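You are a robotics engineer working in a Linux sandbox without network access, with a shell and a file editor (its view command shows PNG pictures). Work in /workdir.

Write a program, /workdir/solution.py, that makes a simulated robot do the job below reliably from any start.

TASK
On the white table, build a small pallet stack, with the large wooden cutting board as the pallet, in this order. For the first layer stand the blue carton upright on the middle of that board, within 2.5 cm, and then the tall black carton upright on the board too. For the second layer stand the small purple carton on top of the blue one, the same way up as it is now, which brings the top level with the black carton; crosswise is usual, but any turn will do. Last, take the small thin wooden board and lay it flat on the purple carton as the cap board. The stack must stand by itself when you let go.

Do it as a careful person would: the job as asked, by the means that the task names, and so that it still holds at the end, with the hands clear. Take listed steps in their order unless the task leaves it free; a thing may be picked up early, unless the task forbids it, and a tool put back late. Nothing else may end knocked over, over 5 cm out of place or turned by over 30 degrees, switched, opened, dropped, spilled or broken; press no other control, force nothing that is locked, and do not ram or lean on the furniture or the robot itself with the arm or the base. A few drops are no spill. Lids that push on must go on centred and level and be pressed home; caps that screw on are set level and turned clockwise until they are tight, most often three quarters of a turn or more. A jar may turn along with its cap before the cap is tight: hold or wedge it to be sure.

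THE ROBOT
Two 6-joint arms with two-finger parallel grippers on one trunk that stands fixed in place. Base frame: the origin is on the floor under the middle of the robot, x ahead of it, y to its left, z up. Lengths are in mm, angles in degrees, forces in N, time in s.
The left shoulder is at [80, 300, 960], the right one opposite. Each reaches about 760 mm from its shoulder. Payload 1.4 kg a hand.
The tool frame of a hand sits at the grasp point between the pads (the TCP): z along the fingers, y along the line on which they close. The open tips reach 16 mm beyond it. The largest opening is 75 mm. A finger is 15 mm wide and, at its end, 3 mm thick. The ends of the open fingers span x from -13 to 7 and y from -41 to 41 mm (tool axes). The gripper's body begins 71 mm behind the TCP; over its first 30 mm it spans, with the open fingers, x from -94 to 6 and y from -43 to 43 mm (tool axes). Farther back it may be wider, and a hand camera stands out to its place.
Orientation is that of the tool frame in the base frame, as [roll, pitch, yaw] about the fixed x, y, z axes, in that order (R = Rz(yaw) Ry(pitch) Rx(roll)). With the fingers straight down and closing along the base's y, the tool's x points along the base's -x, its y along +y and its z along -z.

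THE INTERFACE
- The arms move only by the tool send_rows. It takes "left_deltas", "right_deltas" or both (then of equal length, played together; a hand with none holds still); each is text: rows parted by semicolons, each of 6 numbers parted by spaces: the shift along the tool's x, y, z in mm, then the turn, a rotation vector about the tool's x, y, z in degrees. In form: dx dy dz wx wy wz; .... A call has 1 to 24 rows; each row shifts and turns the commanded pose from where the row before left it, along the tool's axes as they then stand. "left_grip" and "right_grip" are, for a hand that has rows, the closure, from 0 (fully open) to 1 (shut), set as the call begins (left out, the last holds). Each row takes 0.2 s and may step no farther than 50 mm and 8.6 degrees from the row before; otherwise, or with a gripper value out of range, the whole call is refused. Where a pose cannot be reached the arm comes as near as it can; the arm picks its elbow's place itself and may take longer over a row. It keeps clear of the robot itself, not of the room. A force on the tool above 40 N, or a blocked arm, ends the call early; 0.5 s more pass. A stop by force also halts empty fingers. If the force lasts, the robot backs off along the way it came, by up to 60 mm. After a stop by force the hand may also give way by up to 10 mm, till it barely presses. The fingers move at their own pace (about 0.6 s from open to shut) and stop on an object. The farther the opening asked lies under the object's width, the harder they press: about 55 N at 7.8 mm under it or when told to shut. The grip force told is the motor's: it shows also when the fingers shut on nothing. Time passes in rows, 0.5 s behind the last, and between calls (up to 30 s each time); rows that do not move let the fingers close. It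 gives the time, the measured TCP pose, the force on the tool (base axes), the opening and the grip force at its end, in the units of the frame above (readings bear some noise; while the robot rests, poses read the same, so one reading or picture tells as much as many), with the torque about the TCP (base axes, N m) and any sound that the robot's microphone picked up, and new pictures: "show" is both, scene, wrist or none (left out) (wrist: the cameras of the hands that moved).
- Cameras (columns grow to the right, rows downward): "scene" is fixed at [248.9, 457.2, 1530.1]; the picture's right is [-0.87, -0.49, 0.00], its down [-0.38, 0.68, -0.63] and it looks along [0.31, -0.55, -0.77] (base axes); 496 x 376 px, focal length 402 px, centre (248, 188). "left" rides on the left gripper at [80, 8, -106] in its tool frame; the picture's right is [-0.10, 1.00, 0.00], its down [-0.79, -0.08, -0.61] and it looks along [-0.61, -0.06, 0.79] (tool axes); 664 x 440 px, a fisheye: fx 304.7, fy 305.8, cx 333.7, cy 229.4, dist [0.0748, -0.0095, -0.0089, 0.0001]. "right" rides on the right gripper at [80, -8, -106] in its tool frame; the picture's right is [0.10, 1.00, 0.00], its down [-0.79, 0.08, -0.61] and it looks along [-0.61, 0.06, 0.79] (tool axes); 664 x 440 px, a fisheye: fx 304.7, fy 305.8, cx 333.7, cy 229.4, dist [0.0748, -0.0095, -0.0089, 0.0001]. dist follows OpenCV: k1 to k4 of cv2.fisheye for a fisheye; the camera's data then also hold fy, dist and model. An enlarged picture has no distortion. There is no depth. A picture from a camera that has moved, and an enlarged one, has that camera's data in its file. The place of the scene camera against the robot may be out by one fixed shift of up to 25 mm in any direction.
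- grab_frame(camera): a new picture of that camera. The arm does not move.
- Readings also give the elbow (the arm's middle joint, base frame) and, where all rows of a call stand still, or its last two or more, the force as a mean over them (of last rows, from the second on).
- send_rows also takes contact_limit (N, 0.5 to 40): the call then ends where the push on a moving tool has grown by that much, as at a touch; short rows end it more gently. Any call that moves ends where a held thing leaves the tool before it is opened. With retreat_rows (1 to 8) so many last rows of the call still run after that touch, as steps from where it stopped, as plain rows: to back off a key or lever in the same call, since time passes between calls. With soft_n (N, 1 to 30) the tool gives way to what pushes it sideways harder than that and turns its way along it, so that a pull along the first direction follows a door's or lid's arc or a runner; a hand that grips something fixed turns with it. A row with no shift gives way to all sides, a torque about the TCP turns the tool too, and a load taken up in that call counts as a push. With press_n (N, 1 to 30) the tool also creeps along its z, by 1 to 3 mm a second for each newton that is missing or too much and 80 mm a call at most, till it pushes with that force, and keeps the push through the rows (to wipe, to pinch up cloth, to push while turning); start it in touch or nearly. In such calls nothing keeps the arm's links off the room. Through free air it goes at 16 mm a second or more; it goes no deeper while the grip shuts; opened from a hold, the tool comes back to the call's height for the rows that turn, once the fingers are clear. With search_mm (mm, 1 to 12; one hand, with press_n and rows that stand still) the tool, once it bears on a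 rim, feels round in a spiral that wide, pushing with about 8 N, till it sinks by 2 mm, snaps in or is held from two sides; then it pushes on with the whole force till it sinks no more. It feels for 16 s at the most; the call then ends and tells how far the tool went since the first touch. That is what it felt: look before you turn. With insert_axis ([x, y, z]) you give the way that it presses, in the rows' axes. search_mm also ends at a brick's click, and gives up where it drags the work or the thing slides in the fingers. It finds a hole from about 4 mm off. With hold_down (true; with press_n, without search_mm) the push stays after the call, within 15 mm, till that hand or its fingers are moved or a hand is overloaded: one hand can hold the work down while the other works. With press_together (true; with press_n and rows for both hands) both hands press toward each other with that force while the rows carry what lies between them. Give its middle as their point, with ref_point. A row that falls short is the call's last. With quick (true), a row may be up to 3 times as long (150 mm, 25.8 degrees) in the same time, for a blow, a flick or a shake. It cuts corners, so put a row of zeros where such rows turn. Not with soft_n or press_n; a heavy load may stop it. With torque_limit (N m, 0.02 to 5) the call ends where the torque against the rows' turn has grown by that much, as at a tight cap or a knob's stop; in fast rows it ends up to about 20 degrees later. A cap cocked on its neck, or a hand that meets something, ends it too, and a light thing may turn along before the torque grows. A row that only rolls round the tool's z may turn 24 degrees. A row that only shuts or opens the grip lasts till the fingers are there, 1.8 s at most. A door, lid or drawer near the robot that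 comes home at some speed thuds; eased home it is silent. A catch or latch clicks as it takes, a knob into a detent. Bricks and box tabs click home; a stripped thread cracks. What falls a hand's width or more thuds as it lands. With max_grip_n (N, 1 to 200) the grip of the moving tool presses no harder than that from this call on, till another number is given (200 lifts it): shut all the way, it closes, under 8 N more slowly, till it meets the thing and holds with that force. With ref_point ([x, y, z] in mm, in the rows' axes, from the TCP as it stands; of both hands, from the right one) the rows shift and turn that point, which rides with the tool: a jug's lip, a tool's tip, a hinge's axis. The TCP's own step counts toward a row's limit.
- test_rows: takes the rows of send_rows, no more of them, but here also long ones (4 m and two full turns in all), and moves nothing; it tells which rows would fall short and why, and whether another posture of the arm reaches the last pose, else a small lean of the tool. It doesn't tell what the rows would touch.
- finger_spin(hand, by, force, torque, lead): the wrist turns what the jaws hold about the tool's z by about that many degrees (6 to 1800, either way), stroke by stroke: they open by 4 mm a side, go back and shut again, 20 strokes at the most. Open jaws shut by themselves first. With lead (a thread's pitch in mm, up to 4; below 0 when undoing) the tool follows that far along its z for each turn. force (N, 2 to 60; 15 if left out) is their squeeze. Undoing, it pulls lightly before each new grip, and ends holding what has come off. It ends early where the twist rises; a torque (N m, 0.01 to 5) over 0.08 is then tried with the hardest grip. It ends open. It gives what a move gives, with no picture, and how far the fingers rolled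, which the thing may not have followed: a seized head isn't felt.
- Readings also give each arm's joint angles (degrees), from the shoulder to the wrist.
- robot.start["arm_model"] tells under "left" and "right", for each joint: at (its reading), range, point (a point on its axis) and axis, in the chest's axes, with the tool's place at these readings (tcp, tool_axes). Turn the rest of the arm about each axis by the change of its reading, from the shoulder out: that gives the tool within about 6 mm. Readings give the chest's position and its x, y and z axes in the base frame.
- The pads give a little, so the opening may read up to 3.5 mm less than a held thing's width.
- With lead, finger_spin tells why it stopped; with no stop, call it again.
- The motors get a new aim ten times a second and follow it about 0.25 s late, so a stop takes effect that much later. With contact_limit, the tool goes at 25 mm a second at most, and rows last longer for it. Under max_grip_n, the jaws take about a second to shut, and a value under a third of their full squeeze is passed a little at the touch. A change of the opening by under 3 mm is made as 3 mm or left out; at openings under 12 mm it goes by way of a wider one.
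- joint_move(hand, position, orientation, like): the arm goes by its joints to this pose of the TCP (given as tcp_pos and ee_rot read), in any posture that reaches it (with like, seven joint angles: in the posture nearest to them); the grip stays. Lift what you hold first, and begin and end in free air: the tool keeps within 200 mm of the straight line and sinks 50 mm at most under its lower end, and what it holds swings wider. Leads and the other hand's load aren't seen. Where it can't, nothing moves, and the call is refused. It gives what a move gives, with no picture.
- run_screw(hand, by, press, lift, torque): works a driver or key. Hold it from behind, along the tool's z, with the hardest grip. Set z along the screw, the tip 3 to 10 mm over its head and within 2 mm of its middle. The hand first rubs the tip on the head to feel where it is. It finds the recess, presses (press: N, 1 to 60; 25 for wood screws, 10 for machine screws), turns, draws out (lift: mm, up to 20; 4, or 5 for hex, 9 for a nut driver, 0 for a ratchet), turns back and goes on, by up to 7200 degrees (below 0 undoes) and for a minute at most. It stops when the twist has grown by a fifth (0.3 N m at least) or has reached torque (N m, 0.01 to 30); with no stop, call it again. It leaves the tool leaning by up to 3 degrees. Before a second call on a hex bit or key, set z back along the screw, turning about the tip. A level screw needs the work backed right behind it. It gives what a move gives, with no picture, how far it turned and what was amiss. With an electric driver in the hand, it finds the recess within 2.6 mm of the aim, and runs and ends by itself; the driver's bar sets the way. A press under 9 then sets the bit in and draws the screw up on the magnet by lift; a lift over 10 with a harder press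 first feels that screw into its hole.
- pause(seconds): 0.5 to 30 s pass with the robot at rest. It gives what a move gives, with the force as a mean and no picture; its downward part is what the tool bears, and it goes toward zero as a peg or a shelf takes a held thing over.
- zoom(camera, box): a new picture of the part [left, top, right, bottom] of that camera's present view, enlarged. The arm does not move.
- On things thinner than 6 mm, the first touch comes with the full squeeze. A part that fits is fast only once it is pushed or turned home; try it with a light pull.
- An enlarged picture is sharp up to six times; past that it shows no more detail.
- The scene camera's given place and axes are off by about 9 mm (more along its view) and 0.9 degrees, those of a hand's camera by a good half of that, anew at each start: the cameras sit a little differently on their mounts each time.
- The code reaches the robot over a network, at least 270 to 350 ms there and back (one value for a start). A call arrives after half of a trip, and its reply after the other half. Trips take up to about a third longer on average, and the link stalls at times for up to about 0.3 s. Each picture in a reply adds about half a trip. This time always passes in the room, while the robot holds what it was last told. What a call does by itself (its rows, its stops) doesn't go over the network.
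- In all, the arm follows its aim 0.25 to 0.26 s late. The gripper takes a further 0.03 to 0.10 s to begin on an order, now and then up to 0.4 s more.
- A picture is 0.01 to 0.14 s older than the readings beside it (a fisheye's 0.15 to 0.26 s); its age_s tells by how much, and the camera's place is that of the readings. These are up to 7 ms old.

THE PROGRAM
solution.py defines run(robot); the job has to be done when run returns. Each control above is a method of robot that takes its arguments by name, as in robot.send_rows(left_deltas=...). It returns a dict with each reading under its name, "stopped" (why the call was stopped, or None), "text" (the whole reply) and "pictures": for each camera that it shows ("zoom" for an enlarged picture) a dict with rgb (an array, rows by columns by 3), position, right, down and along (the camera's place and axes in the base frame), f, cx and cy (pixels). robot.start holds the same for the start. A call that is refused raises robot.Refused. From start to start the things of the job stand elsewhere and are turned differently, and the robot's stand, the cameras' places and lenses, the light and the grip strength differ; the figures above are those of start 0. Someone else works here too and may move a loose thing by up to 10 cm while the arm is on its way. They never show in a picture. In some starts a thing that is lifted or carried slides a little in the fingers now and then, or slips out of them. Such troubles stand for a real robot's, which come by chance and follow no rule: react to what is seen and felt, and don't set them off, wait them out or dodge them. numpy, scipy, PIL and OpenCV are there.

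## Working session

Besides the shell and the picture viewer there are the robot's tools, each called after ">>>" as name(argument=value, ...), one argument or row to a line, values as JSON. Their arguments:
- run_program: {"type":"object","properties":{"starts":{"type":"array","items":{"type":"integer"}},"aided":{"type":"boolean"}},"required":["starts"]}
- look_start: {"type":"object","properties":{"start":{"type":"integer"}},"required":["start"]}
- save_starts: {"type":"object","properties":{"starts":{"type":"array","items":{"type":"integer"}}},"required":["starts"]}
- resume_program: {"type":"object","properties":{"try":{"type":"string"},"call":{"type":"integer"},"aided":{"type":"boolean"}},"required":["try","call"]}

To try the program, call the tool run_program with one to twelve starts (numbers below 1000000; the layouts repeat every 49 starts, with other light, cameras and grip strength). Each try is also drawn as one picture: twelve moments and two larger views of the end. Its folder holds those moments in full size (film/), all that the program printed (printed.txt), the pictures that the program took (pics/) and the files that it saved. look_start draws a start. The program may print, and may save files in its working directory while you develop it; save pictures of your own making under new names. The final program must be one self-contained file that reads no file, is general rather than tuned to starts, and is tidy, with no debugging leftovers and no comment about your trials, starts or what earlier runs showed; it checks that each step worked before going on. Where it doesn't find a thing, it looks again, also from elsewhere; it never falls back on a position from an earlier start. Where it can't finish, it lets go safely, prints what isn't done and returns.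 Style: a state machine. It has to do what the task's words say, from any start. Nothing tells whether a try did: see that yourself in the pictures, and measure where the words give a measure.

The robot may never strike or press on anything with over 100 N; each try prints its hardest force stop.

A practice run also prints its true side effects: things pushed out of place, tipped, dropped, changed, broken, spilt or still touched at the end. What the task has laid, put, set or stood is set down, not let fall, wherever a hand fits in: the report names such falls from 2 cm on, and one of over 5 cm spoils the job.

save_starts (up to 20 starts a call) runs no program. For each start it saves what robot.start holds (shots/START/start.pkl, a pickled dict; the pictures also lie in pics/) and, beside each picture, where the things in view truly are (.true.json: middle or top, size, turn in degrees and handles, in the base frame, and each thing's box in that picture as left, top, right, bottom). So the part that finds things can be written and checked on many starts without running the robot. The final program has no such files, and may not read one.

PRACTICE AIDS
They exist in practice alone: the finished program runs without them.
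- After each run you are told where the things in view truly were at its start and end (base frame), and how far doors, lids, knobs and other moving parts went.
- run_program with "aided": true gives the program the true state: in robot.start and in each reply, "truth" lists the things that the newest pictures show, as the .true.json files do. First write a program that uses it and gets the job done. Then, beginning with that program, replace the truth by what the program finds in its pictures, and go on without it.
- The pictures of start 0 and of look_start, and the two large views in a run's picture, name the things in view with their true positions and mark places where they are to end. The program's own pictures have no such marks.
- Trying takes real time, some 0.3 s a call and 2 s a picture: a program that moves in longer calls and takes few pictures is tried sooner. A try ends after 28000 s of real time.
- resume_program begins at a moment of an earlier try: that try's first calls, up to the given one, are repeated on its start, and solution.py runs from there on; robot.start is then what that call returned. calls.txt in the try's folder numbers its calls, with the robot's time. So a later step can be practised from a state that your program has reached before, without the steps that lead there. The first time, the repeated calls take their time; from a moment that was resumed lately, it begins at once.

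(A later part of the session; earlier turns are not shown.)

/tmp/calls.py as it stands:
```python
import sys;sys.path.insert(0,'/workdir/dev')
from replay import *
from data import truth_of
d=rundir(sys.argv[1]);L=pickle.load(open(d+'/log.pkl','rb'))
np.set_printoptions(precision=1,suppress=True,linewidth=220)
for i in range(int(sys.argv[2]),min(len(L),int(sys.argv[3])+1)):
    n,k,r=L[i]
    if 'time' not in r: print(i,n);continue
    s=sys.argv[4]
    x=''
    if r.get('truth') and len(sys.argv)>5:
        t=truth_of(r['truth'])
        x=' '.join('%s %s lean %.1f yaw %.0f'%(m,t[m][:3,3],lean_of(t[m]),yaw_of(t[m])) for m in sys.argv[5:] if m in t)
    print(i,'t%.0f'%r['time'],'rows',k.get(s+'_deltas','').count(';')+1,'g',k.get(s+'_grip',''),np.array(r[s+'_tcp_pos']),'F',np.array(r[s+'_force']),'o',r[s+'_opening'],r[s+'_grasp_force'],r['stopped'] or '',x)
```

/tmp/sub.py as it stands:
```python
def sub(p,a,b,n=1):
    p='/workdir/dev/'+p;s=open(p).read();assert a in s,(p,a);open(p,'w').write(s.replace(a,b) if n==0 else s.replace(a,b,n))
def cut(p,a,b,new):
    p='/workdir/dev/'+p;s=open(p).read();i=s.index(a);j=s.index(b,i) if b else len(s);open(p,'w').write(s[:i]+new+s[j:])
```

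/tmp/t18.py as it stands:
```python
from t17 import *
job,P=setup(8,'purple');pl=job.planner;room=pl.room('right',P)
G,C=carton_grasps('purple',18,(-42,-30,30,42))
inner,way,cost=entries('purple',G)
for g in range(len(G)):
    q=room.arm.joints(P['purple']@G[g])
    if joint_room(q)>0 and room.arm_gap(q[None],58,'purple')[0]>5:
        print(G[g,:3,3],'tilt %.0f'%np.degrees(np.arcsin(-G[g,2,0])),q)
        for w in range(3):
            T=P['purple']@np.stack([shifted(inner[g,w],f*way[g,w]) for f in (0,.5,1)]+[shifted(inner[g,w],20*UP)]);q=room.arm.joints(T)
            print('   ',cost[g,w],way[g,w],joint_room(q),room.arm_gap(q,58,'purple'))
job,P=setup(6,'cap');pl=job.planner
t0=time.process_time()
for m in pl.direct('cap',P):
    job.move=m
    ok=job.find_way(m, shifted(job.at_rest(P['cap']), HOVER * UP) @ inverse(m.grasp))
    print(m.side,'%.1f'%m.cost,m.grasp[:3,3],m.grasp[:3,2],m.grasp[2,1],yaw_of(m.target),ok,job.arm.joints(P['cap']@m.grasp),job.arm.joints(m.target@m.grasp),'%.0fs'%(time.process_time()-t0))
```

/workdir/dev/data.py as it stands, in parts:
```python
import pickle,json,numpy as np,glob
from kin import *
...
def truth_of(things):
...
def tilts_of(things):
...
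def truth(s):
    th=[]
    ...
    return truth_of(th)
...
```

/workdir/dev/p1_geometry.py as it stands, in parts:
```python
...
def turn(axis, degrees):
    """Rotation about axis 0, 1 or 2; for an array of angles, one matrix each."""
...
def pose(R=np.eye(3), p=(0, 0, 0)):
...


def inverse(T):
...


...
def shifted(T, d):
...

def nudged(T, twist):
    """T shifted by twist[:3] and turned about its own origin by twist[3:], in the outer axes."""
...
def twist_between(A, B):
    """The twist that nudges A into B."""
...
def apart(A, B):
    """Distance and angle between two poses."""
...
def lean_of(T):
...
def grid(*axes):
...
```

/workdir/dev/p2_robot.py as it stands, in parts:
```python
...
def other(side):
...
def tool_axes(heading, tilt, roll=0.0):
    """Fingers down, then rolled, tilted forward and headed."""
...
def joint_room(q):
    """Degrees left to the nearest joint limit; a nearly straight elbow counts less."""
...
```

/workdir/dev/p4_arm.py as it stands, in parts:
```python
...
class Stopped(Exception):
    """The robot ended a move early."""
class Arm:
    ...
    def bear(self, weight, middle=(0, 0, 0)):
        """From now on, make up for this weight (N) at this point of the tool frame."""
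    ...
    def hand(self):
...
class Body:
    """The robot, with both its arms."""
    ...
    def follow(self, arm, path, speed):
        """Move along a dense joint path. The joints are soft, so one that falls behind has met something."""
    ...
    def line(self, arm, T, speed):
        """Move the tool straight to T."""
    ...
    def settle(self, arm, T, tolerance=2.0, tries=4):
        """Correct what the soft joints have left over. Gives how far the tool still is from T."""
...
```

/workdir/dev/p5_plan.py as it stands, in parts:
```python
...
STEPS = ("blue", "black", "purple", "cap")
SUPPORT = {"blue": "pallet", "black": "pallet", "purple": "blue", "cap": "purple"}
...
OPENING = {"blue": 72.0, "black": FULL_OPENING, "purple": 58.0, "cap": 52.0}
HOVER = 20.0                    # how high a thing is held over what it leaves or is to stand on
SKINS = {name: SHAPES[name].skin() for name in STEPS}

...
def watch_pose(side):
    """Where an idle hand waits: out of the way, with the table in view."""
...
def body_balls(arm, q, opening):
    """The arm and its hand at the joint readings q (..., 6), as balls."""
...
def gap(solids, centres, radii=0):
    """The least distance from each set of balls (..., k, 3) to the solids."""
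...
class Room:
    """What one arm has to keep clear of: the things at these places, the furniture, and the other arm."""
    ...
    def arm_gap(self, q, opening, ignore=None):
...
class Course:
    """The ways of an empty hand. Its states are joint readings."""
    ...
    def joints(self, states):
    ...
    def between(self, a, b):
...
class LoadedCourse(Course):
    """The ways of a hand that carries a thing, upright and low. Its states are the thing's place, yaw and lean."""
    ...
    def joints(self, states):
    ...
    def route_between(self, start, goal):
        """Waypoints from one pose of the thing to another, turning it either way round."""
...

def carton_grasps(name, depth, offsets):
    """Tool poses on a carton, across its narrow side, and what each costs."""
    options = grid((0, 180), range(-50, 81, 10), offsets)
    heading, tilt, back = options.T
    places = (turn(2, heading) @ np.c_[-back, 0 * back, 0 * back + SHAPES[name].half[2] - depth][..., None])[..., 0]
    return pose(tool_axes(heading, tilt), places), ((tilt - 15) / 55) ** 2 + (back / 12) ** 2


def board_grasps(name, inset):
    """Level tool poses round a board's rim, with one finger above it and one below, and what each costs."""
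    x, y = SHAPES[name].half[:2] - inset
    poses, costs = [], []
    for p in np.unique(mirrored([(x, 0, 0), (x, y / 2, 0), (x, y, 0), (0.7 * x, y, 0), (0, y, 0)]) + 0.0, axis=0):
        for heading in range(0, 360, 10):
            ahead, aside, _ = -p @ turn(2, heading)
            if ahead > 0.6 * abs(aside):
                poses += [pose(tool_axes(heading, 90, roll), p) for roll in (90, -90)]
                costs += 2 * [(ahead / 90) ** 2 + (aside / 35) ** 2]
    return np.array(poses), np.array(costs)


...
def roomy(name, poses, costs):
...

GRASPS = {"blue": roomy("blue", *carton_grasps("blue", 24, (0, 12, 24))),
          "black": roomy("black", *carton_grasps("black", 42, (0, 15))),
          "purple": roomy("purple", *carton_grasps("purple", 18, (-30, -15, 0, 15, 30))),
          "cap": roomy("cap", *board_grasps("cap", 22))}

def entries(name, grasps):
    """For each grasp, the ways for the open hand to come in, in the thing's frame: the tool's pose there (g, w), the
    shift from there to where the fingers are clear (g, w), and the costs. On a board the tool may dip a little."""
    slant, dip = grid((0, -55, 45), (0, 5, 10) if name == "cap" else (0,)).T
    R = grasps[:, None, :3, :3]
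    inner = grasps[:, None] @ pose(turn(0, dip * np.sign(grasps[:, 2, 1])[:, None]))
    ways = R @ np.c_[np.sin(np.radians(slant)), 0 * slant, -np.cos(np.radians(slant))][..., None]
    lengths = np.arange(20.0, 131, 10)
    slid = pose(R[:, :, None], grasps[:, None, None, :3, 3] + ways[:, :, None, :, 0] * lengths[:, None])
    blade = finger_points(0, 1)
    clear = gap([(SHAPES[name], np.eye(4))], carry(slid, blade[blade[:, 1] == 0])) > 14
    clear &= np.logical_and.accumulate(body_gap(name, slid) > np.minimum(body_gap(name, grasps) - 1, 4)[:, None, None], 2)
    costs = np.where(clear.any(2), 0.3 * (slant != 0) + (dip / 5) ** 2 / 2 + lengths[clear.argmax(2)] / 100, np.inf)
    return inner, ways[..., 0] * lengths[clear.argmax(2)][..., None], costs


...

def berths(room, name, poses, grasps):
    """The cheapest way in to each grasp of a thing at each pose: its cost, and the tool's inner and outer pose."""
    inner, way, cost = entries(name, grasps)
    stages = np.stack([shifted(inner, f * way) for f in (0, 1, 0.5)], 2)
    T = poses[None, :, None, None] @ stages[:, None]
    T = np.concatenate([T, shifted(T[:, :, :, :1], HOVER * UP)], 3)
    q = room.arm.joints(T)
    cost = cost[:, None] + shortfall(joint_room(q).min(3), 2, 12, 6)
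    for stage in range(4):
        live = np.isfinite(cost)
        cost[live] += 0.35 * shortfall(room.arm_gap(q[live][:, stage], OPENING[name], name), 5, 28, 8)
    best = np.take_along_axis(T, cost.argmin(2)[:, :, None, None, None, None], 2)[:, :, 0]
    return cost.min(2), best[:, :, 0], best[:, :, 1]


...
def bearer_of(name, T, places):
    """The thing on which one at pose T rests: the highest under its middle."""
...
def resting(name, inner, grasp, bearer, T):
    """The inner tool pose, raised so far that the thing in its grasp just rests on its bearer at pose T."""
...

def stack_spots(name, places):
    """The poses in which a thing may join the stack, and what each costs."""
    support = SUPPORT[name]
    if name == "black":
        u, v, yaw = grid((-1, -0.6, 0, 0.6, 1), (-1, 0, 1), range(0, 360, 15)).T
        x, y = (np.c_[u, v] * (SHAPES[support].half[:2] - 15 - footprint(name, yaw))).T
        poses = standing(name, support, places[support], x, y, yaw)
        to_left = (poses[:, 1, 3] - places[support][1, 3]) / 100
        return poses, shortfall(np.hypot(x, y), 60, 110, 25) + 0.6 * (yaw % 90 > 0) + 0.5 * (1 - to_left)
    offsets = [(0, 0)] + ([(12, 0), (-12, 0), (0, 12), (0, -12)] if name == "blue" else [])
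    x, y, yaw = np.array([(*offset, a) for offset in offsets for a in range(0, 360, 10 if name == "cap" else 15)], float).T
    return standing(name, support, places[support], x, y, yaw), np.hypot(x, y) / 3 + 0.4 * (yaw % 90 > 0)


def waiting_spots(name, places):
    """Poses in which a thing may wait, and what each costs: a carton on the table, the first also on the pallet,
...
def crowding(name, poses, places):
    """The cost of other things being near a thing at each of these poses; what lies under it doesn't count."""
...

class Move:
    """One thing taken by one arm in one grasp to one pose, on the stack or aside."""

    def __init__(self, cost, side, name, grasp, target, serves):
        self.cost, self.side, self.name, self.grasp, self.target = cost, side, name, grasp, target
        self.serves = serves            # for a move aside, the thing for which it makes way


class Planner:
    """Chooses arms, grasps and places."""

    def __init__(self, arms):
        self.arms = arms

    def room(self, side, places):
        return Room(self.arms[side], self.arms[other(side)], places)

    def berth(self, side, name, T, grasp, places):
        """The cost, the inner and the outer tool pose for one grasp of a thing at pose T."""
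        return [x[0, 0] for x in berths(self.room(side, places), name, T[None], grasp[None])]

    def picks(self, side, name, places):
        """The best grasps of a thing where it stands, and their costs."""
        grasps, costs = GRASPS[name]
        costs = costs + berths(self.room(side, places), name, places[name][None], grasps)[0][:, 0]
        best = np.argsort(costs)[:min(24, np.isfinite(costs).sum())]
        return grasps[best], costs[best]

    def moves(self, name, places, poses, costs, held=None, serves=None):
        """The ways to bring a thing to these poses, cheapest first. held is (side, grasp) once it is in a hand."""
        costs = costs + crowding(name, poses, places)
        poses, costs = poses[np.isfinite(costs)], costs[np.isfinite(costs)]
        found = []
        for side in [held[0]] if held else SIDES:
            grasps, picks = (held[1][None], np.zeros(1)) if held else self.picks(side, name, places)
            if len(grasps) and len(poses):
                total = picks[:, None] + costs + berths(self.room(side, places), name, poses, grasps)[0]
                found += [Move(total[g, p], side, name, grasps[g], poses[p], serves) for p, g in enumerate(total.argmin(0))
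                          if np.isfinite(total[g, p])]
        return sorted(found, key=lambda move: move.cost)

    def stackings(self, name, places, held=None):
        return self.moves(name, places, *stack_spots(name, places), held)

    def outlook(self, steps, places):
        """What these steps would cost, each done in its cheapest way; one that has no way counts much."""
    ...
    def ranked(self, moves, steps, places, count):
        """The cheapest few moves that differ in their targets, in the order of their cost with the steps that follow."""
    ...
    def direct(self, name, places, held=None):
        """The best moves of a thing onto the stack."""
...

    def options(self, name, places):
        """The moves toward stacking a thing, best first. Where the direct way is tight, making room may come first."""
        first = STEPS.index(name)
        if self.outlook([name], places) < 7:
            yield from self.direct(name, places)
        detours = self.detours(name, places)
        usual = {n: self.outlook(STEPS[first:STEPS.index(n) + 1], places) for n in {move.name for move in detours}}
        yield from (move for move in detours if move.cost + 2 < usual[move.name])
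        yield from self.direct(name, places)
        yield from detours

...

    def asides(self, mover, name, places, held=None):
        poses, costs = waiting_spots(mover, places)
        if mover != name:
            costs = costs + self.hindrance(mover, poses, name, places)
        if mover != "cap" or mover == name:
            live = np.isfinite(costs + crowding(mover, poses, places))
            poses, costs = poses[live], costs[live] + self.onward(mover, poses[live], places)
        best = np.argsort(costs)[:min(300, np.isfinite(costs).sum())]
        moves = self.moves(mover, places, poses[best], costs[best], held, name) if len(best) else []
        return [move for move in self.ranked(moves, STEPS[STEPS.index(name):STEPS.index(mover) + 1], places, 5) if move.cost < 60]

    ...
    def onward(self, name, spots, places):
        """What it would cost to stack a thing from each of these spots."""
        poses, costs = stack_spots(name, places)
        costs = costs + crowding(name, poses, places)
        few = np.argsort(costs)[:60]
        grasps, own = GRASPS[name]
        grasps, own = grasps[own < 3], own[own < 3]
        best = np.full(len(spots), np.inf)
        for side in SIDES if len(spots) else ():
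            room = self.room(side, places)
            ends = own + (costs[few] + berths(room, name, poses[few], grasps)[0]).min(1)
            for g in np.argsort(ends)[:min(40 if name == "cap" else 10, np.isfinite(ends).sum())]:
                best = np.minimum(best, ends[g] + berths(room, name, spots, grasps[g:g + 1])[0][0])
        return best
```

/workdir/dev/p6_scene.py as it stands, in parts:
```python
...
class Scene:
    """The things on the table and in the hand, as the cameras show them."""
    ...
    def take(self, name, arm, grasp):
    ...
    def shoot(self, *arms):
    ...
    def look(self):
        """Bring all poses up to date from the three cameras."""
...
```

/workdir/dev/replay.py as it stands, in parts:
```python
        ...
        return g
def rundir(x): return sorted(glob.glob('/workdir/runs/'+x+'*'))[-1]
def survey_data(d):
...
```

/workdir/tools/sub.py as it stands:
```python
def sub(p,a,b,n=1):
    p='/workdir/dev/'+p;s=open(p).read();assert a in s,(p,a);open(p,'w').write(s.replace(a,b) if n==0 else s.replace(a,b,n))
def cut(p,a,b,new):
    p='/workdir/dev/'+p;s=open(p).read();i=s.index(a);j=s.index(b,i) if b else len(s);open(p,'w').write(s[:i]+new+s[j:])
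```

```bash
cd /workdir; echo $PYTHONPATH; python3 /tmp/t18.py
```

```text
[42.  0. 17.] tilt -50 [-26.1  65.   65.7  62.3  41.3  73. ]
    0.5 [38.3  0.  32.1] [18.2 16.8 12.8 18.1] [10.1 -2.9 -6.5 -9.9]
    0.8 [ 48.3   0.  -12.9] [18.2 16.4 14.3 18.1] [ 10.1   7.5 -17.   -9.9]
    0.8 [ 4.4  0.  49.8] [18.2 17.9 17.5 18.1] [ 10.1 -14.8  -7.7  -9.9]
[30.  0. 17.] tilt -50 [-24.7  63.9  67.8  59.6  41.   75.1]
    0.6 [46.   0.  38.6] [18.9 17.4 12.9 18.8] [10.1 -9.2 -4.5 -9.9]
    0.8999999999999999 [ 58.    0.  -15.5] [18.9 17.  14.5 18.8] [ 10.1   6.2 -14.5  -9.9]
    0.8 [ 4.4  0.  49.8] [18.9 18.7 18.2 18.8] [ 10.1 -14.8 -10.8  -9.9]
[-30.   0.  17.] tilt -20 [ 12.2  75.6  28.1  85.8 107.7 -61.3]
    0.6 [-20.5   0.   56.4] [  2.2 -99.  -99.   -3.6] [21.1  nan  nan 14.1]
    0.8 [-48.3   0.   12.9] [  2.2 -99.  -99.   -3.6] [21.1  nan  nan 14.1]
    0.8999999999999999 [25.4 -0.  54.4] [ 2.2  1.  -1.7 -3.6] [21.1  1.6 -4.7 14.1]
[-42.   0.  17.] tilt -10 [ 10.8  67.4  40.8  76.2  99.  -63.9]
    0.5 [-8.7  0.  49.2] [ 9.5  5.4 -6.4  7.7] [20.8 21.9 24.6 17.7]
    0.7 [-36.3   0.   16.9] [  9.5   4.7 -99.    7.7] [20.8 35.9  nan 17.7]
    0.8999999999999999 [34.4 -0.  49.1] [ 9.5 10.4  8.3  7.7] [20.8  1.1 -3.4 17.7]
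[-30.   0.  17.] tilt -10 [  9.6  65.   45.4  73.7  99.1 -65.1]
    0.5 [-8.7  0.  49.2] [11.1  8.5  1.  10. ] [ 9.3 10.3 13.   6.3]
    0.8 [-45.3   0.   21.1] [ 11.1   6.8 -99.   10. ] [ 9.3 28.4  nan  6.3]
    0.8999999999999999 [34.4 -0.  49.1] [11.1 11.8 10.2 10. ] [ 9.3 -3.1 -3.4  6.3]
[-42.   0.  17.] tilt -0 [  7.9  60.1  52.7  67.2  90.  -67.1]
    0.5 [ 0.  0. 50.] [13.6 12.3 10.5 12.6] [ 8.8  8.9 12.2  8.8]
    0.7 [-32.8   0.   22.9] [13.6 11.4  8.4 12.6] [ 8.8 24.8 40.5  8.8]
    1.0 [49.5 -0.  49.5] [13.6 14.4 14.7 12.6] [ 8.8 -2.7 -1.5  8.8]
right 8.9 [-73. -44.   0.] [ 1.  -0.2 -0. ] -1.0 64.99999999999999 True [ 16.7  48.  141.5 -99.5 131.7 -90. ] [ -2.3  23.7 142.  -75.7  32.7 -90. ] 1s
left 14.8 [-73.  44.   0.] [ 0.9  0.3 -0. ] -1.0 -95.0 False [ 61.   81.5  49.2 -40.6 156.   90. ] [ 19.7  54.3  81.9 -46.2  34.7  90. ] 9s
```

```bash
cd /workdir; cat dev/exp_grip.py; for d in runs/012*; do echo "== $d"; cat $d/printed.txt | cut -c1-220 | head -20; done; grep -h gripped runs/01[013]*/trace.txt | awk '{print $5,$NF}' | sort -n | tr '\n' ';'; python3 tools/calls.py 013_start1 119 127 right purple
```

```text
import harness,p7_job
from harness import *
class Exp(Job):
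    todo=['purple','blue','black']
    def choose(self):
        if not self.todo or self.attempts>8: return None
        self.attempts+=1
        name=self.todo[0];P=self.scene.places();best=[]
        for side in SIDES:
            g,c=self.planner.picks(side,name,P)
            if len(g): best.append((c[0],side,g[0]))
        if not best: self.todo=self.todo[1:];return self.choose
        c,side,g=min(best,key=lambda b:b[0]);self.move=Move(c,side,name,g,P[name],None);return self.fetch
    def finish(self):
        self.todo=self.todo[1:];return self.choose
    def grip(self):
        R=harness.R;arm=self.arm;name=self.move.name;s=arm.side;self.todo=self.todo[1:]
        _,inner,outer=self.berth(self.scene.places()[name])
        self.body.settle(arm,inner,2.0);self.scene.take(name,arm,self.move.grasp)
        for F in (6,9,12,16):
            self.body.grip(arm,0,F);self.body.grip(arm,0,F);o,g=arm.opening,R.last[s+'_grasp_force'];t0=R.truth[name][:3,3];h0=arm.hand()[:3,3]
            try:
                for h in (10,24): self.body.line(arm,shifted(inner,h*UP),5)
                r=R.pause(seconds=2);arm.read(r)
            except Stopped as e: out('   stop',e)
            slip=(R.truth[name][:3,3]-t0)-(arm.hand()[:3,3]-h0);up=R.truth[name][2,3]-t0[2]
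            out('EXP',name,'F',F,'open %.1f/%.1f grip %.1f/%.1f'%(o,arm.opening,g,R.last[s+'_grasp_force']),'up %.0f'%up,'slip',slip,'tilt',R.tilt.get(name),'force',np.array(R.last[s+'_force']),'dq',np.round(arm.told-arm.q,2))
            if up>12 and abs(slip[2])<6:
                self.body.line(arm,shifted(arm.hand(),-(up+1)*UP),5);break
            self.body.grip(arm,OPENING[name]);arm.unload();self.body.settle(arm,inner,2.0)
        x=[]
        for F in (12,15,18,21,24,27,30,34,38,44,52):
            self.body.grip(arm,0,F);x.append('%.0f:%.1f'%(R.last[s+'_grasp_force'],arm.opening))
            if 'crack' in R.last['text']: x.append('CRACK');break
        out('EXP',name,'ramp',*x)
        self.body.grip(arm,OPENING[name]);arm.unload();self.scene.release()
        self.body.settle(arm,inner,4.0,1);self.body.line(arm,outer,SLOW);self.scene.look()
        return self.choose
p7_job.Job=Exp
== runs/012_start1
== runs/012_start10
== runs/012_start16
Stopped: the left hand is held back
Stopped: the left hand is held back
Traceback (most recent call last):
  File "/workdir/dev/harness.py", line 75, in run
    try: p7_job.run(R)
         ~~~~~~~~~~^^^
  File "/workdir/dev/p7_job.py", line 240, in run
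    Job(robot).run()
    ~~~~~~~~~~~~~~^^
  File "/workdir/dev/p7_job.py", line 40, in run
    state = state()
  File "/workdir/dev/p7_job.py", line 222, in recover
    self.body.line(self.arm, self.arm.hand() @ pose(p=(0, 0, -50)), SLOW)
    ~~~~~~~~~~~~~~^^^^^^^^^^^^^^^^^^^^^^^^^^^^^^^^^^^^^^^^^^^^^^^^^^^^^^^
  File "/workdir/dev/p4_arm.py", line 154, in line
    self.follow(arm, np.r_[[arm.q], path[1:]], speed)
== runs/012_start18
== runs/012_start19
== runs/012_start2
== runs/012_start20
== runs/012_start29
== runs/012_start39
== runs/012_start9
0.6 0.1;9.6 44.2;9.7 37.3;9.7 43.4;9.8 41.0;9.8 41.8;9.8 43.2;37.7 28.9;37.8 27.2;38.2 26.4;38.9 13.6;39.0 10.3;39.0 10.6;39.0 10.6;39.1 11.2;39.2 11.1;45.4 27.1;46.8 28.0;47.7 26.2;48.8 26.1;49.1 13.1;49.1 13.7;49.2 14.5;49.2 14.8;49.2 15.3;49.3 13.9;49.4 15.4;53.1 26.1;53.5 26.6;53.9 26.2;54.2 25.8;54.2 28.3;55.6 28.8;56.4 27.6;58.5 26.1;58.8 13.2;58.9 15.4;59.0 10.6;59.0 11.1;59.2 14.1;59.3 10.9;119 t270 rows 1 g  [ 297.9 -479.5 1021.7] F [ 0.8 -0.7  0.3] o 75.0 0.0  purple [ 445. -257.  795.] lean 0.0 yaw -39
120 t272 rows 9 g  [ 363.4 -479.5  979.2] F [-0.4 -0.7  0.8] o 75.0 0.1  purple [ 445. -257.  795.] lean 0.0 yaw -39
121 t276 rows 11 g  [ 435.8 -380.   939.7] F [ 0.4 -0.6  1.1] o 75.0 0.0  purple [ 445. -257.  795.] lean 0.0 yaw -39
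122 t279 rows 13 g  [ 452.7 -274.5  881.3] F [-2.3 -3.1  1.3] o 75.0 0.0  purple [ 445. -257.  795.] lean 0.0 yaw -39
123 t281 rows 3 g  [ 444.6 -255.   858. ] F [-0.6 -0.9  1.5] o 75.0 0.2  purple [ 445. -257.  795.] lean 0.0 yaw -39
124 t282 rows 4 g 0.22666666666666668 [ 444.2 -254.8  856.5] F [-1.6 -1.8  0.3] o 57.9 0.1  purple [ 445. -257.  795.] lean 0.0 yaw -39
125 t284 rows 1 g  [ 444.2 -254.8  856.5] F [-1.8 -2.   0.8] o 57.9 0.1  purple [ 445. -257.  795.] lean 0.0 yaw -39
126 zoom
127 t287 rows 4 g  [ 447.2 -254.6  852.3] F [0.8 1.5 1.3] o 57.9 0.0  purple [ 445. -257.  795.] lean 0.0 yaw -39
```

```bash
cd /workdir; python3 - <<'E'
import sys;sys.path.insert(0,'/workdir/tools')
from sub import *
sub('replay.py',"def rundir(x): return sorted(glob.glob('/workdir/runs/'+x+'*'))[-1]","def rundir(x): return (glob.glob('/workdir/runs/'+x) or sorted(glob.glob('/workdir/runs/'+x+'*')))[-1]")
E
python3 tools/calls.py 013_start1 119 127 right purple; grep -h EXP runs/012*/trace.txt | grep ramp | cut -c1-170 | head -14;  grep -h EXP runs/012*/trace.txt | grep -v ramp | cut -c1-100 | head -40
```

```text
119 t261 rows 1 g  [433.8 -14.8 952.7] F [ 3.9  2.6 -0.9] o 74.8 0.1  purple [ 423. -334.  795.] lean 0.0 yaw 119
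120 zoom
121 t267 rows 3 g  [441.3 -35.1 971.8] F [ 0.2  0.3 -0.8] o 74.8 0.1  purple [ 423. -334.  795.] lean 0.0 yaw 119
122 t272 rows 19 g  [ 506.4 -164.7  960.2] F [-0.3  1.8 -2.6] o 74.8 0.1  purple [ 423. -334.  795.] lean 0.0 yaw 119
123 t276 rows 15 g  [ 468.  -328.6  935.7] F [-2.4  0.3 -0.9] o 74.8 0.1  purple [ 423. -334.  795.] lean 0.0 yaw 119
124 t278 rows 6 g  [ 409.7 -310.3  865.1] F [0.6 0.5 2.2] o 74.8 0.1  purple [ 479. -342.  795.] lean 0.0 yaw 120
125 t280 rows 4 g 0.22666666666666668 [ 408.  -310.   863.5] F [-2.1 -1.1  0.5] o 58.0 0.1  purple [ 509. -346.  795.] lean 0.0 yaw 121
126 t280 rows 1 g  [ 407.9 -310.   863.5] F [-1.7 -0.2  0.7] o 58.0 0.1  purple [ 509. -346.  795.] lean 0.0 yaw 121
127 zoom
EXP purple ramp 10:39.0 15:38.8 16:38.8 21:38.4 21:38.4 27:38.2 27:38.2 29:37.4 31:36.8 36:35.2 49:30.4 CRACK
EXP blue ramp 10:49.2 16:49.0 16:49.0 21:48.8 22:48.8 27:48.6 27:48.6 32:48.2 32:48.2 37:46.0 46:42.0 CRACK
EXP black ramp 10:59.0 15:58.8 16:58.8 21:58.4 21:58.4 25:57.8 26:57.2 30:54.8 30:54.8 34:52.6 CRACK
EXP purple ramp 15:38.8 14:38.8 14:38.8 19:38.4 24:38.4 24:38.4 27:37.7 27:37.7 32:35.4 35:34.3 CRACK
EXP blue ramp 8:50.0 14:49.6 15:49.6 19:49.3 22:49.0 24:47.9 26:45.6 CRACK
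EXP black ramp 9:59.2 14:58.8 19:58.5 18:58.5 20:57.5 23:55.8 27:53.0 CRACK
EXP purple ramp 10:39.1 16:38.6 16:38.6 22:38.2 21:38.2 26:37.8 25:37.8 31:35.7 32:35.3 32:35.3 41:31.1 CRACK
EXP blue ramp 7:49.4 15:48.9 15:48.9 18:48.7 20:48.3 23:47.0 27:44.9 CRACK
EXP purple ramp 12:39.1 11:39.1 17:38.9 17:38.9 22:38.5 26:38.1 26:38.1 31:36.4 30:36.4 37:33.9 CRACK
EXP blue ramp 15:49.0 14:49.0 15:49.0 17:49.0 21:48.8 28:48.6 28:48.6 34:48.4 34:48.4 34:48.4 41:45.4
EXP black ramp 12:59.1 12:59.1 16:58.9 17:58.8 22:58.6 28:58.3 28:58.3 30:57.4 31:56.9 35:54.9 42:51.8 CRACK
EXP purple ramp 10:39.0 14:38.7 19:38.6 20:38.6 25:38.4 24:38.4 27:37.6 26:37.6 27:37.6 34:34.6 CRACK
EXP blue ramp 11:50.6 11:50.6 15:50.2 19:50.1 24:49.8 24:49.8 28:49.3 27:49.1 27:49.1 34:45.8 CRACK
EXP black ramp 10:59.0 14:58.9 19:58.6 19:58.6 20:57.6 23:55.8 27:52.8 CRACK
EXP purple F 6 open 39.2/39.2 grip 7.2/7.3 up 25 slip [-0.2 -0.8 -0.4] tilt 0 force [-0.1 -0.7 -5.8]
EXP blue F 6 open 49.6/49.4 grip 7.3/7.5 up 15 slip [-0.4 -0.1 -2.4] tilt 1 force [ 1.4 -1.  -3.9] d
EXP black F 6 open 59.2/59.2 grip 7.4/7.2 up 22 slip [-0.6 -0.4 -1. ] tilt 1 force [ 0.5 -0.4 -5.2] 
EXP purple F 6 open 39.4/39.4 grip 7.0/7.1 up 12 slip [-1.  -0.5 -1.9] tilt 2 force [ 1.   0.  -5.9]
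EXP purple F 9 open 39.4/39.1 grip 10.1/7.8 up 11 slip [ 0.1  0.1 -2.6] tilt 2 force [ 0.8  1.1 -6. 
EXP purple F 12 open 39.4/39.1 grip 10.1/9.1 up 12 slip [-0.6  0.1 -2.1] tilt 1 force [ 0.7 -0.1 -5.
EXP purple F 16 open 39.1/38.8 grip 13.0/14.3 up 13 slip [-1.4  0.2 -2. ] tilt 2 force [-0.9  0.2 -6
EXP blue F 6 open 49.6/49.6 grip 7.2/6.6 up 7 slip [-1.2  2.1 -1.5] tilt 2 force [-1.6 -0.4 -4.8] dq
EXP blue F 9 open 49.6/49.3 grip 5.7/10.6 up 4 slip [ 0.6  0.6 -2. ] tilt 1 force [-2.6  1.4 -4.6] d
EXP blue F 12 open 49.0/49.0 grip 12.8/12.4 up 10 slip [ 1.3 -0.1 -3. ] tilt 2 force [-0.6  0.1 -4.8
EXP blue F 16 open 50.0/49.0 grip 13.0/13.7 up 3 slip [ 2.  -0.1 -3.7] tilt 4 force [ 3.2 -1.3 -5.5]
EXP black F 6 open 60.5/59.8 grip 6.6/2.3 up 22 slip [ 5.  -3.1 -3.3] tilt 6 force [-6.3  0.3 -5.2] 
EXP purple F 6 open 39.5/39.3 grip 7.6/6.2 up 20 slip [-1.1 -0.4 -1.4] tilt 1 force [ 0.2  0.  -7.7]
EXP blue F 6 open 49.4/49.4 grip 8.0/8.1 up 1 slip [-1.2 -0.7 -1.4] tilt 1 force [ 1.4 -0.2 -5.3] dq
EXP blue F 9 open 49.4/49.1 grip 10.7/10.5 up 3 slip [ 3.6  0.9 -3.1] tilt 4 force [ 6.5 -1.2 -3.2] 
EXP blue F 12 open 49.6/49.1 grip 7.8/12.4 up 1 slip [-0.3  0.3 -0.8] tilt 1 force [ 6.8 -1.8 -3.5] 
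EXP blue F 16 open 49.1/48.9 grip 15.1/14.5 up 5 slip [-2.1 -1.8  0.1] tilt 1 force [ 5.8 -1.  -1.7]
EXP purple F 6 open 39.8/39.6 grip 3.8/4.0 up 11 slip [ 0.2 -1.7 -2.1] tilt 1 force [ 2.3 -1.8 -5.6]
EXP purple F 9 open 39.1/39.1 grip 11.4/11.8 up 12 slip [-1.7 -0.9 -0.6] tilt 2 force [ 0.1 -0.2 -6.
EXP purple F 12 open 39.1/39.1 grip 11.5/11.7 up 9 slip [-1.3 -0.5 -0.6] tilt 2 force [-0.3 -0.1 -5.
EXP purple F 16 open 39.1/39.1 grip 11.8/12.0 up 18 slip [-0.6 -2.8 -0.7] tilt 1 force [-2.1 -0.9 -6
EXP blue F 6 open 49.5/49.5 grip 8.9/8.2 up 1 slip [-0.7  0.4 -1. ] tilt 1 force [ 0.7  0.1 -4.1] dq
EXP blue F 9 open 49.6/49.6 grip 5.5/4.9 up 0 slip [-0.1  2.5 -2. ] tilt 0 force [ 0.1 -0.1 -3.6] dq
EXP blue F 12 open 49.4/49.4 grip 9.9/9.6 up 1 slip [-0.2  0.9 -1.7] tilt 1 force [ 1.5 -0.1 -4.3] d
EXP blue F 16 open 49.4/49.2 grip 15.2/13.8 up 1 slip [-0.  -1.2 -1.6] tilt 1 force [ 0.8 -0.9 -3.4]
EXP black F 6 open 59.7/59.7 grip 7.3/2.8 up 10 slip [-1.5  0.5 -7.8] tilt 2 force [ 0.1 -0.6 -3.8] 
EXP black F 9 open 59.1/59.1 grip 11.9/11.8 up 19 slip [-0.2  0.8 -1. ] tilt 1 force [ 0.3  0.6 -3.7
EXP purple F 6 open 39.8/39.4 grip 4.0/7.2 up 19 slip [-0.3  0.  -1.2] tilt 1 force [ 0.8 -0.1 -6.2]
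EXP blue F 6 open 49.4/49.4 grip 7.5/7.4 up 12 slip [-1.1  1.5 -2.1] tilt 1 force [ 0.1 -0.9 -6.1] d
EXP blue F 9 open 49.8/49.4 grip 5.8/8.9 up 12 slip [-0.6  0.5 -1. ] tilt 1 force [ 1.2 -0.5 -6.5] d
EXP blue F 12 open 50.1/49.3 grip 8.7/11.5 up 9 slip [ 1.8 -0.  -3.4] tilt 3 force [ 2.2 -1.  -5.3] 
EXP blue F 16 open 49.9/49.1 grip 12.9/14.5 up 8 slip [ 2.6 -0.7 -5.1] tilt 5 force [ 0.7 -0.2 -5.1]
EXP black F 6 open 59.4/59.4 grip 7.0/6.8 up 18 slip [-0.3  0.3 -1.9] tilt 1 force [ 0.4  1.6 -3.8] 
EXP purple F 6 open 39.6/39.4 grip 4.1/7.5 up 17 slip [-0.7 -0.9 -1.1] tilt 0 force [ 1.  -0.4 -5.8]
EXP blue F 6 open 49.4/49.4 grip 7.8/7.4 up 2 slip [-1.5  0.2 -2.1] tilt 1 force [ 0.   0.1 -5.5] dq
EXP blue F 9 open 49.4/49.2 grip 9.5/9.6 up 6 slip [-1.7 -0.  -1.9] tilt 2 force [-1.4  0.9 -4.2] dq
EXP blue F 12 open 49.2/49.2 grip 12.7/13.1 up 7 slip [-0.9  0.6 -0.9] tilt 2 force [ 1.9 -0.6 -4.7]
EXP blue F 16 open 49.2/49.2 grip 13.3/13.4 up 5 slip [ 2.7 -0.5 -4.3] tilt 4 force [-1.2  0.6 -4.7]
EXP black F 6 open 59.5/59.5 grip 7.0/6.5 up 23 slip [-0.4 -2.8 -1.7] tilt 1 force [-0.8 -0.2 -4.8] 
EXP purple F 6 open 39.8/39.3 grip 4.2/6.3 up 11 slip [-0.8  0.6 -1.8] tilt 1 force [ 0.9  0.6 -6.1]
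```

```bash
cd /workdir; cp -r dev /workdir/dev_bak_013; cat > /tmp/e6.py <<'E'
import sys;sys.path.insert(0,'/workdir/tools')
from sub import *
# ---- planner
cut('p5_plan.py','def carton_grasps','def board_grasps','''def carton_grasps(name, depths, offsets):
    """Tool poses on a carton, across its narrow side, and what each costs. A deep hold near the middle is best."""
    heading, tilt, back, depth = grid((0, 180), range(-50, 81, 10), offsets, depths).T
    places = (turn(2, heading) @ np.c_[-back, 0 * back, SHAPES[name].half[2] - depth][..., None])[..., 0]
    costs = ((tilt - 15) / 55) ** 2 + ((np.abs(back) - np.abs(back).min()) / 12) ** 2 + (max(depths) - depth) / 9
    return pose(tool_axes(heading, tilt), places), costs


''')
cut('p5_plan.py','GRASPS = {','def entries','''GRASPS = {"blue": roomy("blue", *carton_grasps("blue", (26, 42), (0, 10, 20))),
          "black": roomy("black", *carton_grasps("black", (42, 54), (0, 15))),
          "purple": roomy("purple", *carton_grasps("purple", (18, 29), (-20, -10, 0, 10, 20))),
          "cap": roomy("cap", *board_grasps("cap", 22))}
END_GRASPS = {"purple": roomy("purple", *carton_grasps("purple", (10, 18, 29), (-42, 42)))}      # these can drag, not lift


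''')
sub('p5_plan.py','def berths(room, name, poses, grasps):','def berths(room, name, poses, grasps, hover=HOVER):')
sub('p5_plan.py','shifted(T[:, :, :, :1], HOVER * UP)','shifted(T[:, :, :, :1], hover * UP)')
cut('p5_plan.py','class Move:','    def stackings','''class Move:
    """One thing taken by one arm in one grasp to one pose, on the stack or aside."""

    def __init__(self, cost, side, name, grasp, target, serves, hover):
        self.cost, self.side, self.name, self.grasp, self.target = cost, side, name, grasp, target
        self.serves = serves            # for a move aside, the thing for which it makes way
        self.hover = hover              # 0 where the thing is dragged


class Planner:
    """Chooses arms, grasps and places."""

    def __init__(self, arms):
        self.arms = arms

    def room(self, side, places):
        return Room(self.arms[side], self.arms[other(side)], places)

    def berth(self, move, T, places):
        """The cost, the inner and the outer tool pose for a move's grasp of its thing at pose T."""
        return [x[0, 0] for x in berths(self.room(move.side, places), move.name, T[None], move.grasp[None], move.hover)]

    def picks(self, side, name, places, hover=HOVER):
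        """The best grasps of a thing where it stands, and their costs."""
        grasps, costs = (GRASPS if hover else END_GRASPS)[name]
        costs = costs + berths(self.room(side, places), name, places[name][None], grasps, hover)[0][:, 0]
        best = np.argsort(costs)[:min(32, np.isfinite(costs).sum())]
        return grasps[best], costs[best]

    def moves(self, name, places, poses, costs, held=None, serves=None, hover=HOVER):
        """The ways to bring a thing to these poses, cheapest first. held is (side, grasp) once it is in a hand."""
        costs = costs + crowding(name, poses, places)
        poses, costs = poses[np.isfinite(costs)], costs[np.isfinite(costs)]
        found = []
        for side in [held[0]] if held else SIDES:
            grasps, picks = (held[1][None], np.zeros(1)) if held else self.picks(side, name, places, hover)
            if len(grasps) and len(poses):
                total = picks[:, None] + costs + berths(self.room(side, places), name, poses, grasps, hover)[0]
                found += [Move(total[g, p], side, name, grasps[g], poses[p], serves, hover) for p, g in enumerate(total.argmin(0))
                          if np.isfinite(total[g, p])]
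        return sorted(found, key=lambda move: move.cost)

''')
cut('p5_plan.py','    def options','    def asides','''    def options(self, name, places, detoured):
        """The moves toward stacking a thing, best first. Where the direct way is tight, making room may come first."""
        first = STEPS.index(name)
        if detoured or self.outlook([name], places) < 8:
            yield from self.direct(name, places)
        detours = self.drags(name, places) + [move for mover in STEPS[first:] for move in self.asides(mover, name, places)]
        usual = {n: self.outlook(STEPS[first:STEPS.index(n) + 1], places) for n in {move.name for move in detours}}
        detours.sort(key=lambda move: move.cost - usual[move.name] + DETOUR_COST[move.name])
        yield from (move for move in detours if move.cost + DETOUR_COST[move.name] < usual[move.name])
        yield from self.direct(name, places)
        yield from detours

    def drags(self, name, places):
        """The best ways to slide a carton out of a tight place on the table."""
        if name not in END_GRASPS or bearer_of(name, places[name], places) != "table":
            return []
        twists = grid(*[np.arange(-90, 91, 30)] * 2, [0], [0], [0], (-30, 0, 30))
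        ways = np.array([[nudged(places[name], share * twist) for share in np.linspace(0, 1, 6)] for twist in twists])
        room = gap([(SHAPES[n], T) for n, T in places.items() if n not in (name, "table")], carry(ways, SKINS[name]))
        ok = (room >= np.minimum(room[:, :1] - 0.5, 10)).all(1) & within("table", places["table"], name, ways[:, -1])
        poses = ways[ok, -1]
        costs = np.linalg.norm(twists[ok], axis=1) / 100 + self.onward(name, poses, places)
        moves = [move for move in self.moves(name, places, poses, costs, None, name, 0)[:40] if self.can_drag(move, places)]
        return [move for move in self.ranked(moves, [name], places, 5) if move.cost < 60]

    def can_drag(self, move, places):
        room, start = self.room(move.side, places), places[move.name] @ move.grasp
        way = twist_between(start, move.target @ move.grasp)
        q = room.arm.joints(np.array([nudged(start, share * way) for share in np.linspace(0, 1, 8)]))
        return joint_room(q).min() > 1 and room.arm_gap(q, OPENING[move.name], move.name).min() > 5

    def refuges(self, name, places, held=None, origin=None):
        """The handiest moves of a thing to where it can wait, or back to its origin, whatever is to come of it."""
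        poses, costs = waiting_spots(name, places)
        if origin is not None:
            poses, costs = np.r_[poses, [origin]], np.r_[costs, 0]
        best = np.argsort(costs)[:600]
        return self.ranked(self.moves(name, places, poses[best], costs[best], held, name), [], places, 6)

''')
sub('p5_plan.py','''    def asides(self, mover, name, places, held=None):
''','''    def asides(self, mover, name, places, held=None):
        """The best moves aside, of the named thing itself or of one in its way, after which it can be stacked."""
''')
sub('p5_plan.py','''def stack_spots''','''def within(support, T, name, poses):
    """Whether a thing at these poses is well inside the rim of a support at pose T."""
    corners = carry(inverse(T) @ poses, SHAPES[name].corners)
    return (np.abs(corners[..., :2]) < SHAPES[support].half[:2] - 8).all((-1, -2))


def stack_spots''')
sub('p5_plan.py','''SKINS = {''','''DETOUR_COST = {"blue": 2, "black": 2, "purple": 2, "cap": 5}
SKINS = {''')
sub('p5_plan.py','''        grasps, own = grasps[own < 3], own[own < 3]''','''        grasps, own = grasps[own < 3.5], own[own < 3.5]''')
E
python3 /tmp/e6.py
cat > dev/p7_job.py <<'E'
from p6_scene import *  #DEV


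# ---------------------------------------------------------------- the job

FAST, CARRY_SPEED, SLOW = 36.0, 18.0, 10.0          # the most mm in a row of 0.2 s
LEG = 5                                             # states of a route, some 12 mm apart, between two looks
GRIP_FORCE = {"blue": 15.0, "black": 15.0, "purple": 15.0, "cap": 45.0}         # cartons dent from about 20 N
WEIGHT = {"blue": 4.9, "black": 4.3, "purple": 5.6, "cap": 2.6}
WIDTH = {"blue": 50.0, "black": 60.0, "purple": 40.0, "cap": 10.0}
TITLE = {"blue": "blue carton", "black": "black carton", "purple": "purple carton", "cap": "cap board",
         "pallet": "large board", "tin": "tin", "table": "table"}
MOST_MOVES, MOST_MISHAPS, MOST_SURVEYS = 24, 10, 3
# Tool poses from which a hand surveys the table, as for the left one: x, y, z, heading, tilt.
VANTAGES = np.array([(420, 300, 1025, -62, 30), (390, 200, 1030, -10, 22), (350, 20, 1020, 15, 30), (520, 170, 1060, -25, 45)])
SECOND_THOUGHT = np.array([15, 45, 12, 9, -7])      # how the vantages differ in each further survey


class Changed(Exception):
    """Something stands elsewhere than was planned for."""


def displacement(name, before, after):
    """How far apart the corners of a thing are in two poses."""
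    return np.linalg.norm(carry(after, SHAPES[name].corners) - carry(before, SHAPES[name].corners), axis=1).max()


def vantage_poses(side, vantages):
    return [pose(tool_axes(SIDES[side] * heading, tilt), (x, SIDES[side] * y, z)) for x, y, z, heading, tilt in vantages]


class Job:
    """The state machine. Each state is a method that gives the next one."""

    def __init__(self, robot):
        self.robot, self.body = robot, Body(robot)
        self.arms = self.body.arms
        self.scene = Scene(self.body)
        self.planner = Planner(self.arms)
        self.move = self.origin = self.course = self.way = None
        self.moves = self.mishaps = self.surveys = self.aims = 0
        self.served = []                # for each finished move aside, the thing for which it made way
        self.quitting = None            # why the job is being given up

    def run(self):
        state = self.survey
        while state:
            LOG(state.__name__, self)  #DEV
            try:
                state = state()
            except Changed:
                state = self.aim if self.scene.held else self.choose
            except (Stopped, self.robot.Refused) as stop:
                print("Interrupted:", stop)
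                LOG("stopped " + str(stop), self)  #DEV
                self.mishaps += 1
                if self.mishaps >= MOST_MISHAPS:
                    self.quitting = "the arm was stopped too often"
                state = self.recover if self.mishaps < MOST_MISHAPS + 5 else self.report

    # ---- helpers

    @property
    def arm(self):
        return self.arms[self.move.side]

    def watch(self):
        """Look, and go on only if the things outside the hand are where they were."""
        before = self.scene.places()
        self.scene.look()
        after = self.scene.places()
        if any(displacement(name, before[name], after[name]) > 12 for name in after if name not in ("tin", self.scene.held)):
            raise Changed()

    def travel(self, arm, T):
        """Take an empty hand to T, in short legs with a look between them where it is near things. False if there is no way."""
        course = Course(self.planner.room(arm.side, self.scene.places(), unsure=bool(self.scene.lost)))
        route = course.route(arm.q, [arm.joints(T)]) or []
        loose = [solid for name, solid in course.room.solids.items() if name not in ("table", "pallet")]
        blind = 0
        for a, b in zip(route, route[1:]):
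            path = course.between(a, b)[1:]
            near = np.r_[gap(loose, *body_balls(arm, path, arm.opening)) < 90, True]
            while len(path):
                if near[:min(LEG, len(path))].any() and blind >= LEG - 1:
                    self.watch()
                    blind = 0
                count = min(max(LEG, near.argmax()), len(path))
                self.body.follow(arm, np.r_[[arm.q], path[:count]], FAST)
                path, near, blind = path[count:], near[count:], blind + count
        return bool(route)

    def go_home(self, arm):
        return apart(arm.hand(), watch_pose(arm.side))[0] < 40 or self.travel(arm, watch_pose(arm.side))

    def fault(self, name):
        """What keeps a thing from counting as stacked, or None."""
        places, support = self.scene.places(), SUPPORT[name]
        if name not in places or name in self.scene.lost:
            return "was not found"
        T = places[name]
        if name == self.scene.held or lean_of(T) > 5 or bearer_of(name, T, places) != support:
            return "is not upright on the " + TITLE[support]
        offset = np.linalg.norm(T[:2, 3] - places[support][:2, 3])
        if not within(support, places[support], name, T, 0) if name == "black" else offset > (20 if name == "blue" else 13):
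            return "is too far off the middle of the " + TITLE[support]
        return None

    def berth(self, T):
        return self.planner.berth(self.move, T, self.scene.places())

    def at_rest(self, T):
        """The tool pose at which the thing in its grasp rests at T."""
        places, name = self.scene.places(), self.move.name
        bearer = bearer_of(name, T, places)
        return resting(name, self.berth(T)[1], self.move.grasp, bearer, places[bearer])

    def lifted(self, T):
        """The thing's pose when it is held just over T."""
        return shifted(self.at_rest(T), HOVER * UP) @ inverse(self.move.grasp)

    def find_way(self, start):
        """Plan how the thing goes from this pose to just over the move's target. False if there is no way."""
        self.course = LoadedCourse(self.planner.room(self.move.side, self.scene.places()), self.move.name, self.move.grasp)
        route = self.course.route_between(start, self.lifted(self.move.target))
        self.way = route and np.concatenate([self.course.between(a, b)[1:] for a, b in zip(route, route[1:])])
        return route is not None

    def gripping(self):
        return abs(self.arm.opening - WIDTH[self.move.name] + 1) < 5

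    def check_load(self):
        """Look at the load and all else. True if it lies in the hand as the move expects."""
        if not self.gripping():
            raise Stopped("the %s has left the hand" % TITLE[self.move.name])
        self.watch()
        return displacement(self.move.name, inverse(self.move.grasp), inverse(self.scene.grasp())) < 8

    def destinations(self):
        """The moves for the thing in the hand, from the one that was meant to the last resorts."""
        name, serves, places, grasp = self.move.name, self.move.serves, self.scene.places(), self.scene.grasp()
        held = (self.move.side, grasp)
        if not self.quitting and self.aims < 12:
            if not serves:
                yield from self.planner.direct(name, places, held)
            yield from self.planner.asides(name, serves or name, places, held)
        yield from self.planner.refuges(name, places, held, self.origin)
        # A thing that has swung between the fingers swings back as it is set down.
        swung_back = inverse(levelled(places[name], self.arm.hand()[:3, 3])) @ self.arm.hand()
        yield from self.planner.refuges(name, places, (self.move.side, swung_back), self.origin)

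    # ---- states: looking round

    def survey(self):
        """Find all things, from the fixed camera and from several vantages of both hands."""
        self.scene.forget()
        for arm in self.arms.values():
            if arm.hand()[2, 3] < 990:
                self.body.line(arm, pose(tool_axes(0, 15), np.r_[arm.hand()[:2, 3], 1005]), 22)
            self.go_home(arm)
        overview = self.scene.overview()
        shots = self.scene.shoot(*self.arms.values())
        for arm in self.arms.values():
            for T in vantage_poses(arm.side, VANTAGES + self.surveys * SECOND_THOUGHT):
                if self.travel(arm, T):
                    shots += self.scene.shoot(arm)
            self.go_home(arm)
        self.surveys += 1
        if self.scene.survey(overview, shots):
            return self.choose
        if self.surveys < MOST_SURVEYS:
            return self.survey
        self.quitting = "the things could not all be made out"
        return self.report

    def search(self):
        """Look all over the table for what has gone from its place, from one vantage after another."""
        for arm in self.arms.values():
            self.go_home(arm)
        self.scene.look(thorough=True)
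        for arm in self.arms.values():
            for T in vantage_poses(arm.side, VANTAGES):
                if self.scene.lost and self.travel(arm, T):
                    self.scene.look(thorough=True)
            self.go_home(arm)
        if self.scene.lost:
            self.quitting = "a thing is no longer to be found"
        return self.choose

    def choose(self):
        """Decide on the next move."""
        places = self.scene.places()
        name = next((n for n in STEPS if self.fault(n)), None)
        self.moves += 1
        if self.moves > MOST_MOVES:
            self.quitting = self.quitting or "too many moves were needed"
        if self.quitting or name is None:
            return self.withdraw
        if self.scene.lost:
            return self.search
        top = topmost(name, places)
        options = self.planner.options(name, places, self.served.count(name) > 1) if top == name else self.planner.refuges(top, places)
        for self.move in options:
            if not self.move.hover or self.find_way(self.lifted(places[self.move.name])):
                return self.fetch
        self.quitting = "no safe way was found to move the " + TITLE[top]
        return self.withdraw

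    # ---- states: taking a thing

    def fetch(self):
        """Bring the open hand up to the thing."""
        name = self.move.name
        if not (self.go_home(self.arms[other(self.arm.side)]) and self.travel(self.arm, self.berth(self.scene.places()[name])[2])):
            return self.choose if self.go_home(self.arm) and self.mishap() else self.withdraw
        self.body.grip(self.arm, OPENING[name])
        self.watch()
        return self.choose if self.scene.lost or np.isinf(self.berth(self.scene.places()[name])[0]) else self.enter

    def enter(self):
        """Slide the fingers round it."""
        _, inner, outer = self.berth(self.scene.places()[self.move.name])
        way = twist_between(outer, inner)
        for share in (0.15, 0.5, 1):
            self.body.line(self.arm, nudged(outer, share * way), SLOW)
            self.body.settle(self.arm, nudged(outer, share * way), 2.5)
        try:
            self.watch()
        except Changed:
            self.body.line(self.arm, outer, SLOW)
            return self.choose
        return self.grip

    def grip(self):
        name = self.move.name
        self.origin, self.aims = self.scene.places()[name], 0
        self.body.settle(self.arm, self.at_rest(self.origin), 2.0)
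        if self.body.grip(self.arm, 0, GRIP_FORCE[name]) < 0.8 * GRIP_FORCE[name]:
            self.body.grip(self.arm, 0, 1.17 * GRIP_FORCE[name])
        LOG("gripped", self)  #DEV
        if not self.gripping():
            raise Stopped("the fingers have missed the " + TITLE[name])
        self.scene.take(name, self.arm, self.move.grasp if name == "cap" else inverse(self.origin) @ self.arm.hand())
        return self.lift if self.move.hover else self.drag

    def drag(self):
        self.body.line(self.arm, shifted(self.move.target @ self.move.grasp, 1.5 * UP), SLOW)
        return self.let_go

    def lift(self):
        start = self.arm.hand()
        self.arm.bear(WEIGHT[self.move.name], inverse(self.scene.grasp())[:3, 3])
        for height in (HOVER / 2, HOVER + 4):
            self.body.line(self.arm, shifted(start, height * UP), SLOW / 2)
        self.check_load()
        return self.aim

    # ---- states: placing it

    def aim(self):
        """Choose the place and the way there, for the thing as it now lies in the hand."""
        self.aims += 1
        for self.move in self.destinations() if self.aims < 20 else ():
            if self.find_way(self.arm.hand() @ inverse(self.move.grasp)):
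                return self.carry
        return self.lower

    def carry(self):
        leg, self.way = self.way[:LEG], self.way[LEG:]
        grasp = self.scene.grasp() if self.aims_at_refuge() else self.move.grasp
        self.body.follow(self.arm, np.r_[[self.arm.q], self.course.joints(leg)], CARRY_SPEED)
        if not self.check_load():
            return self.aim
        return self.carry if len(self.way) else self.set_down
E
```

```text
(no output)
```

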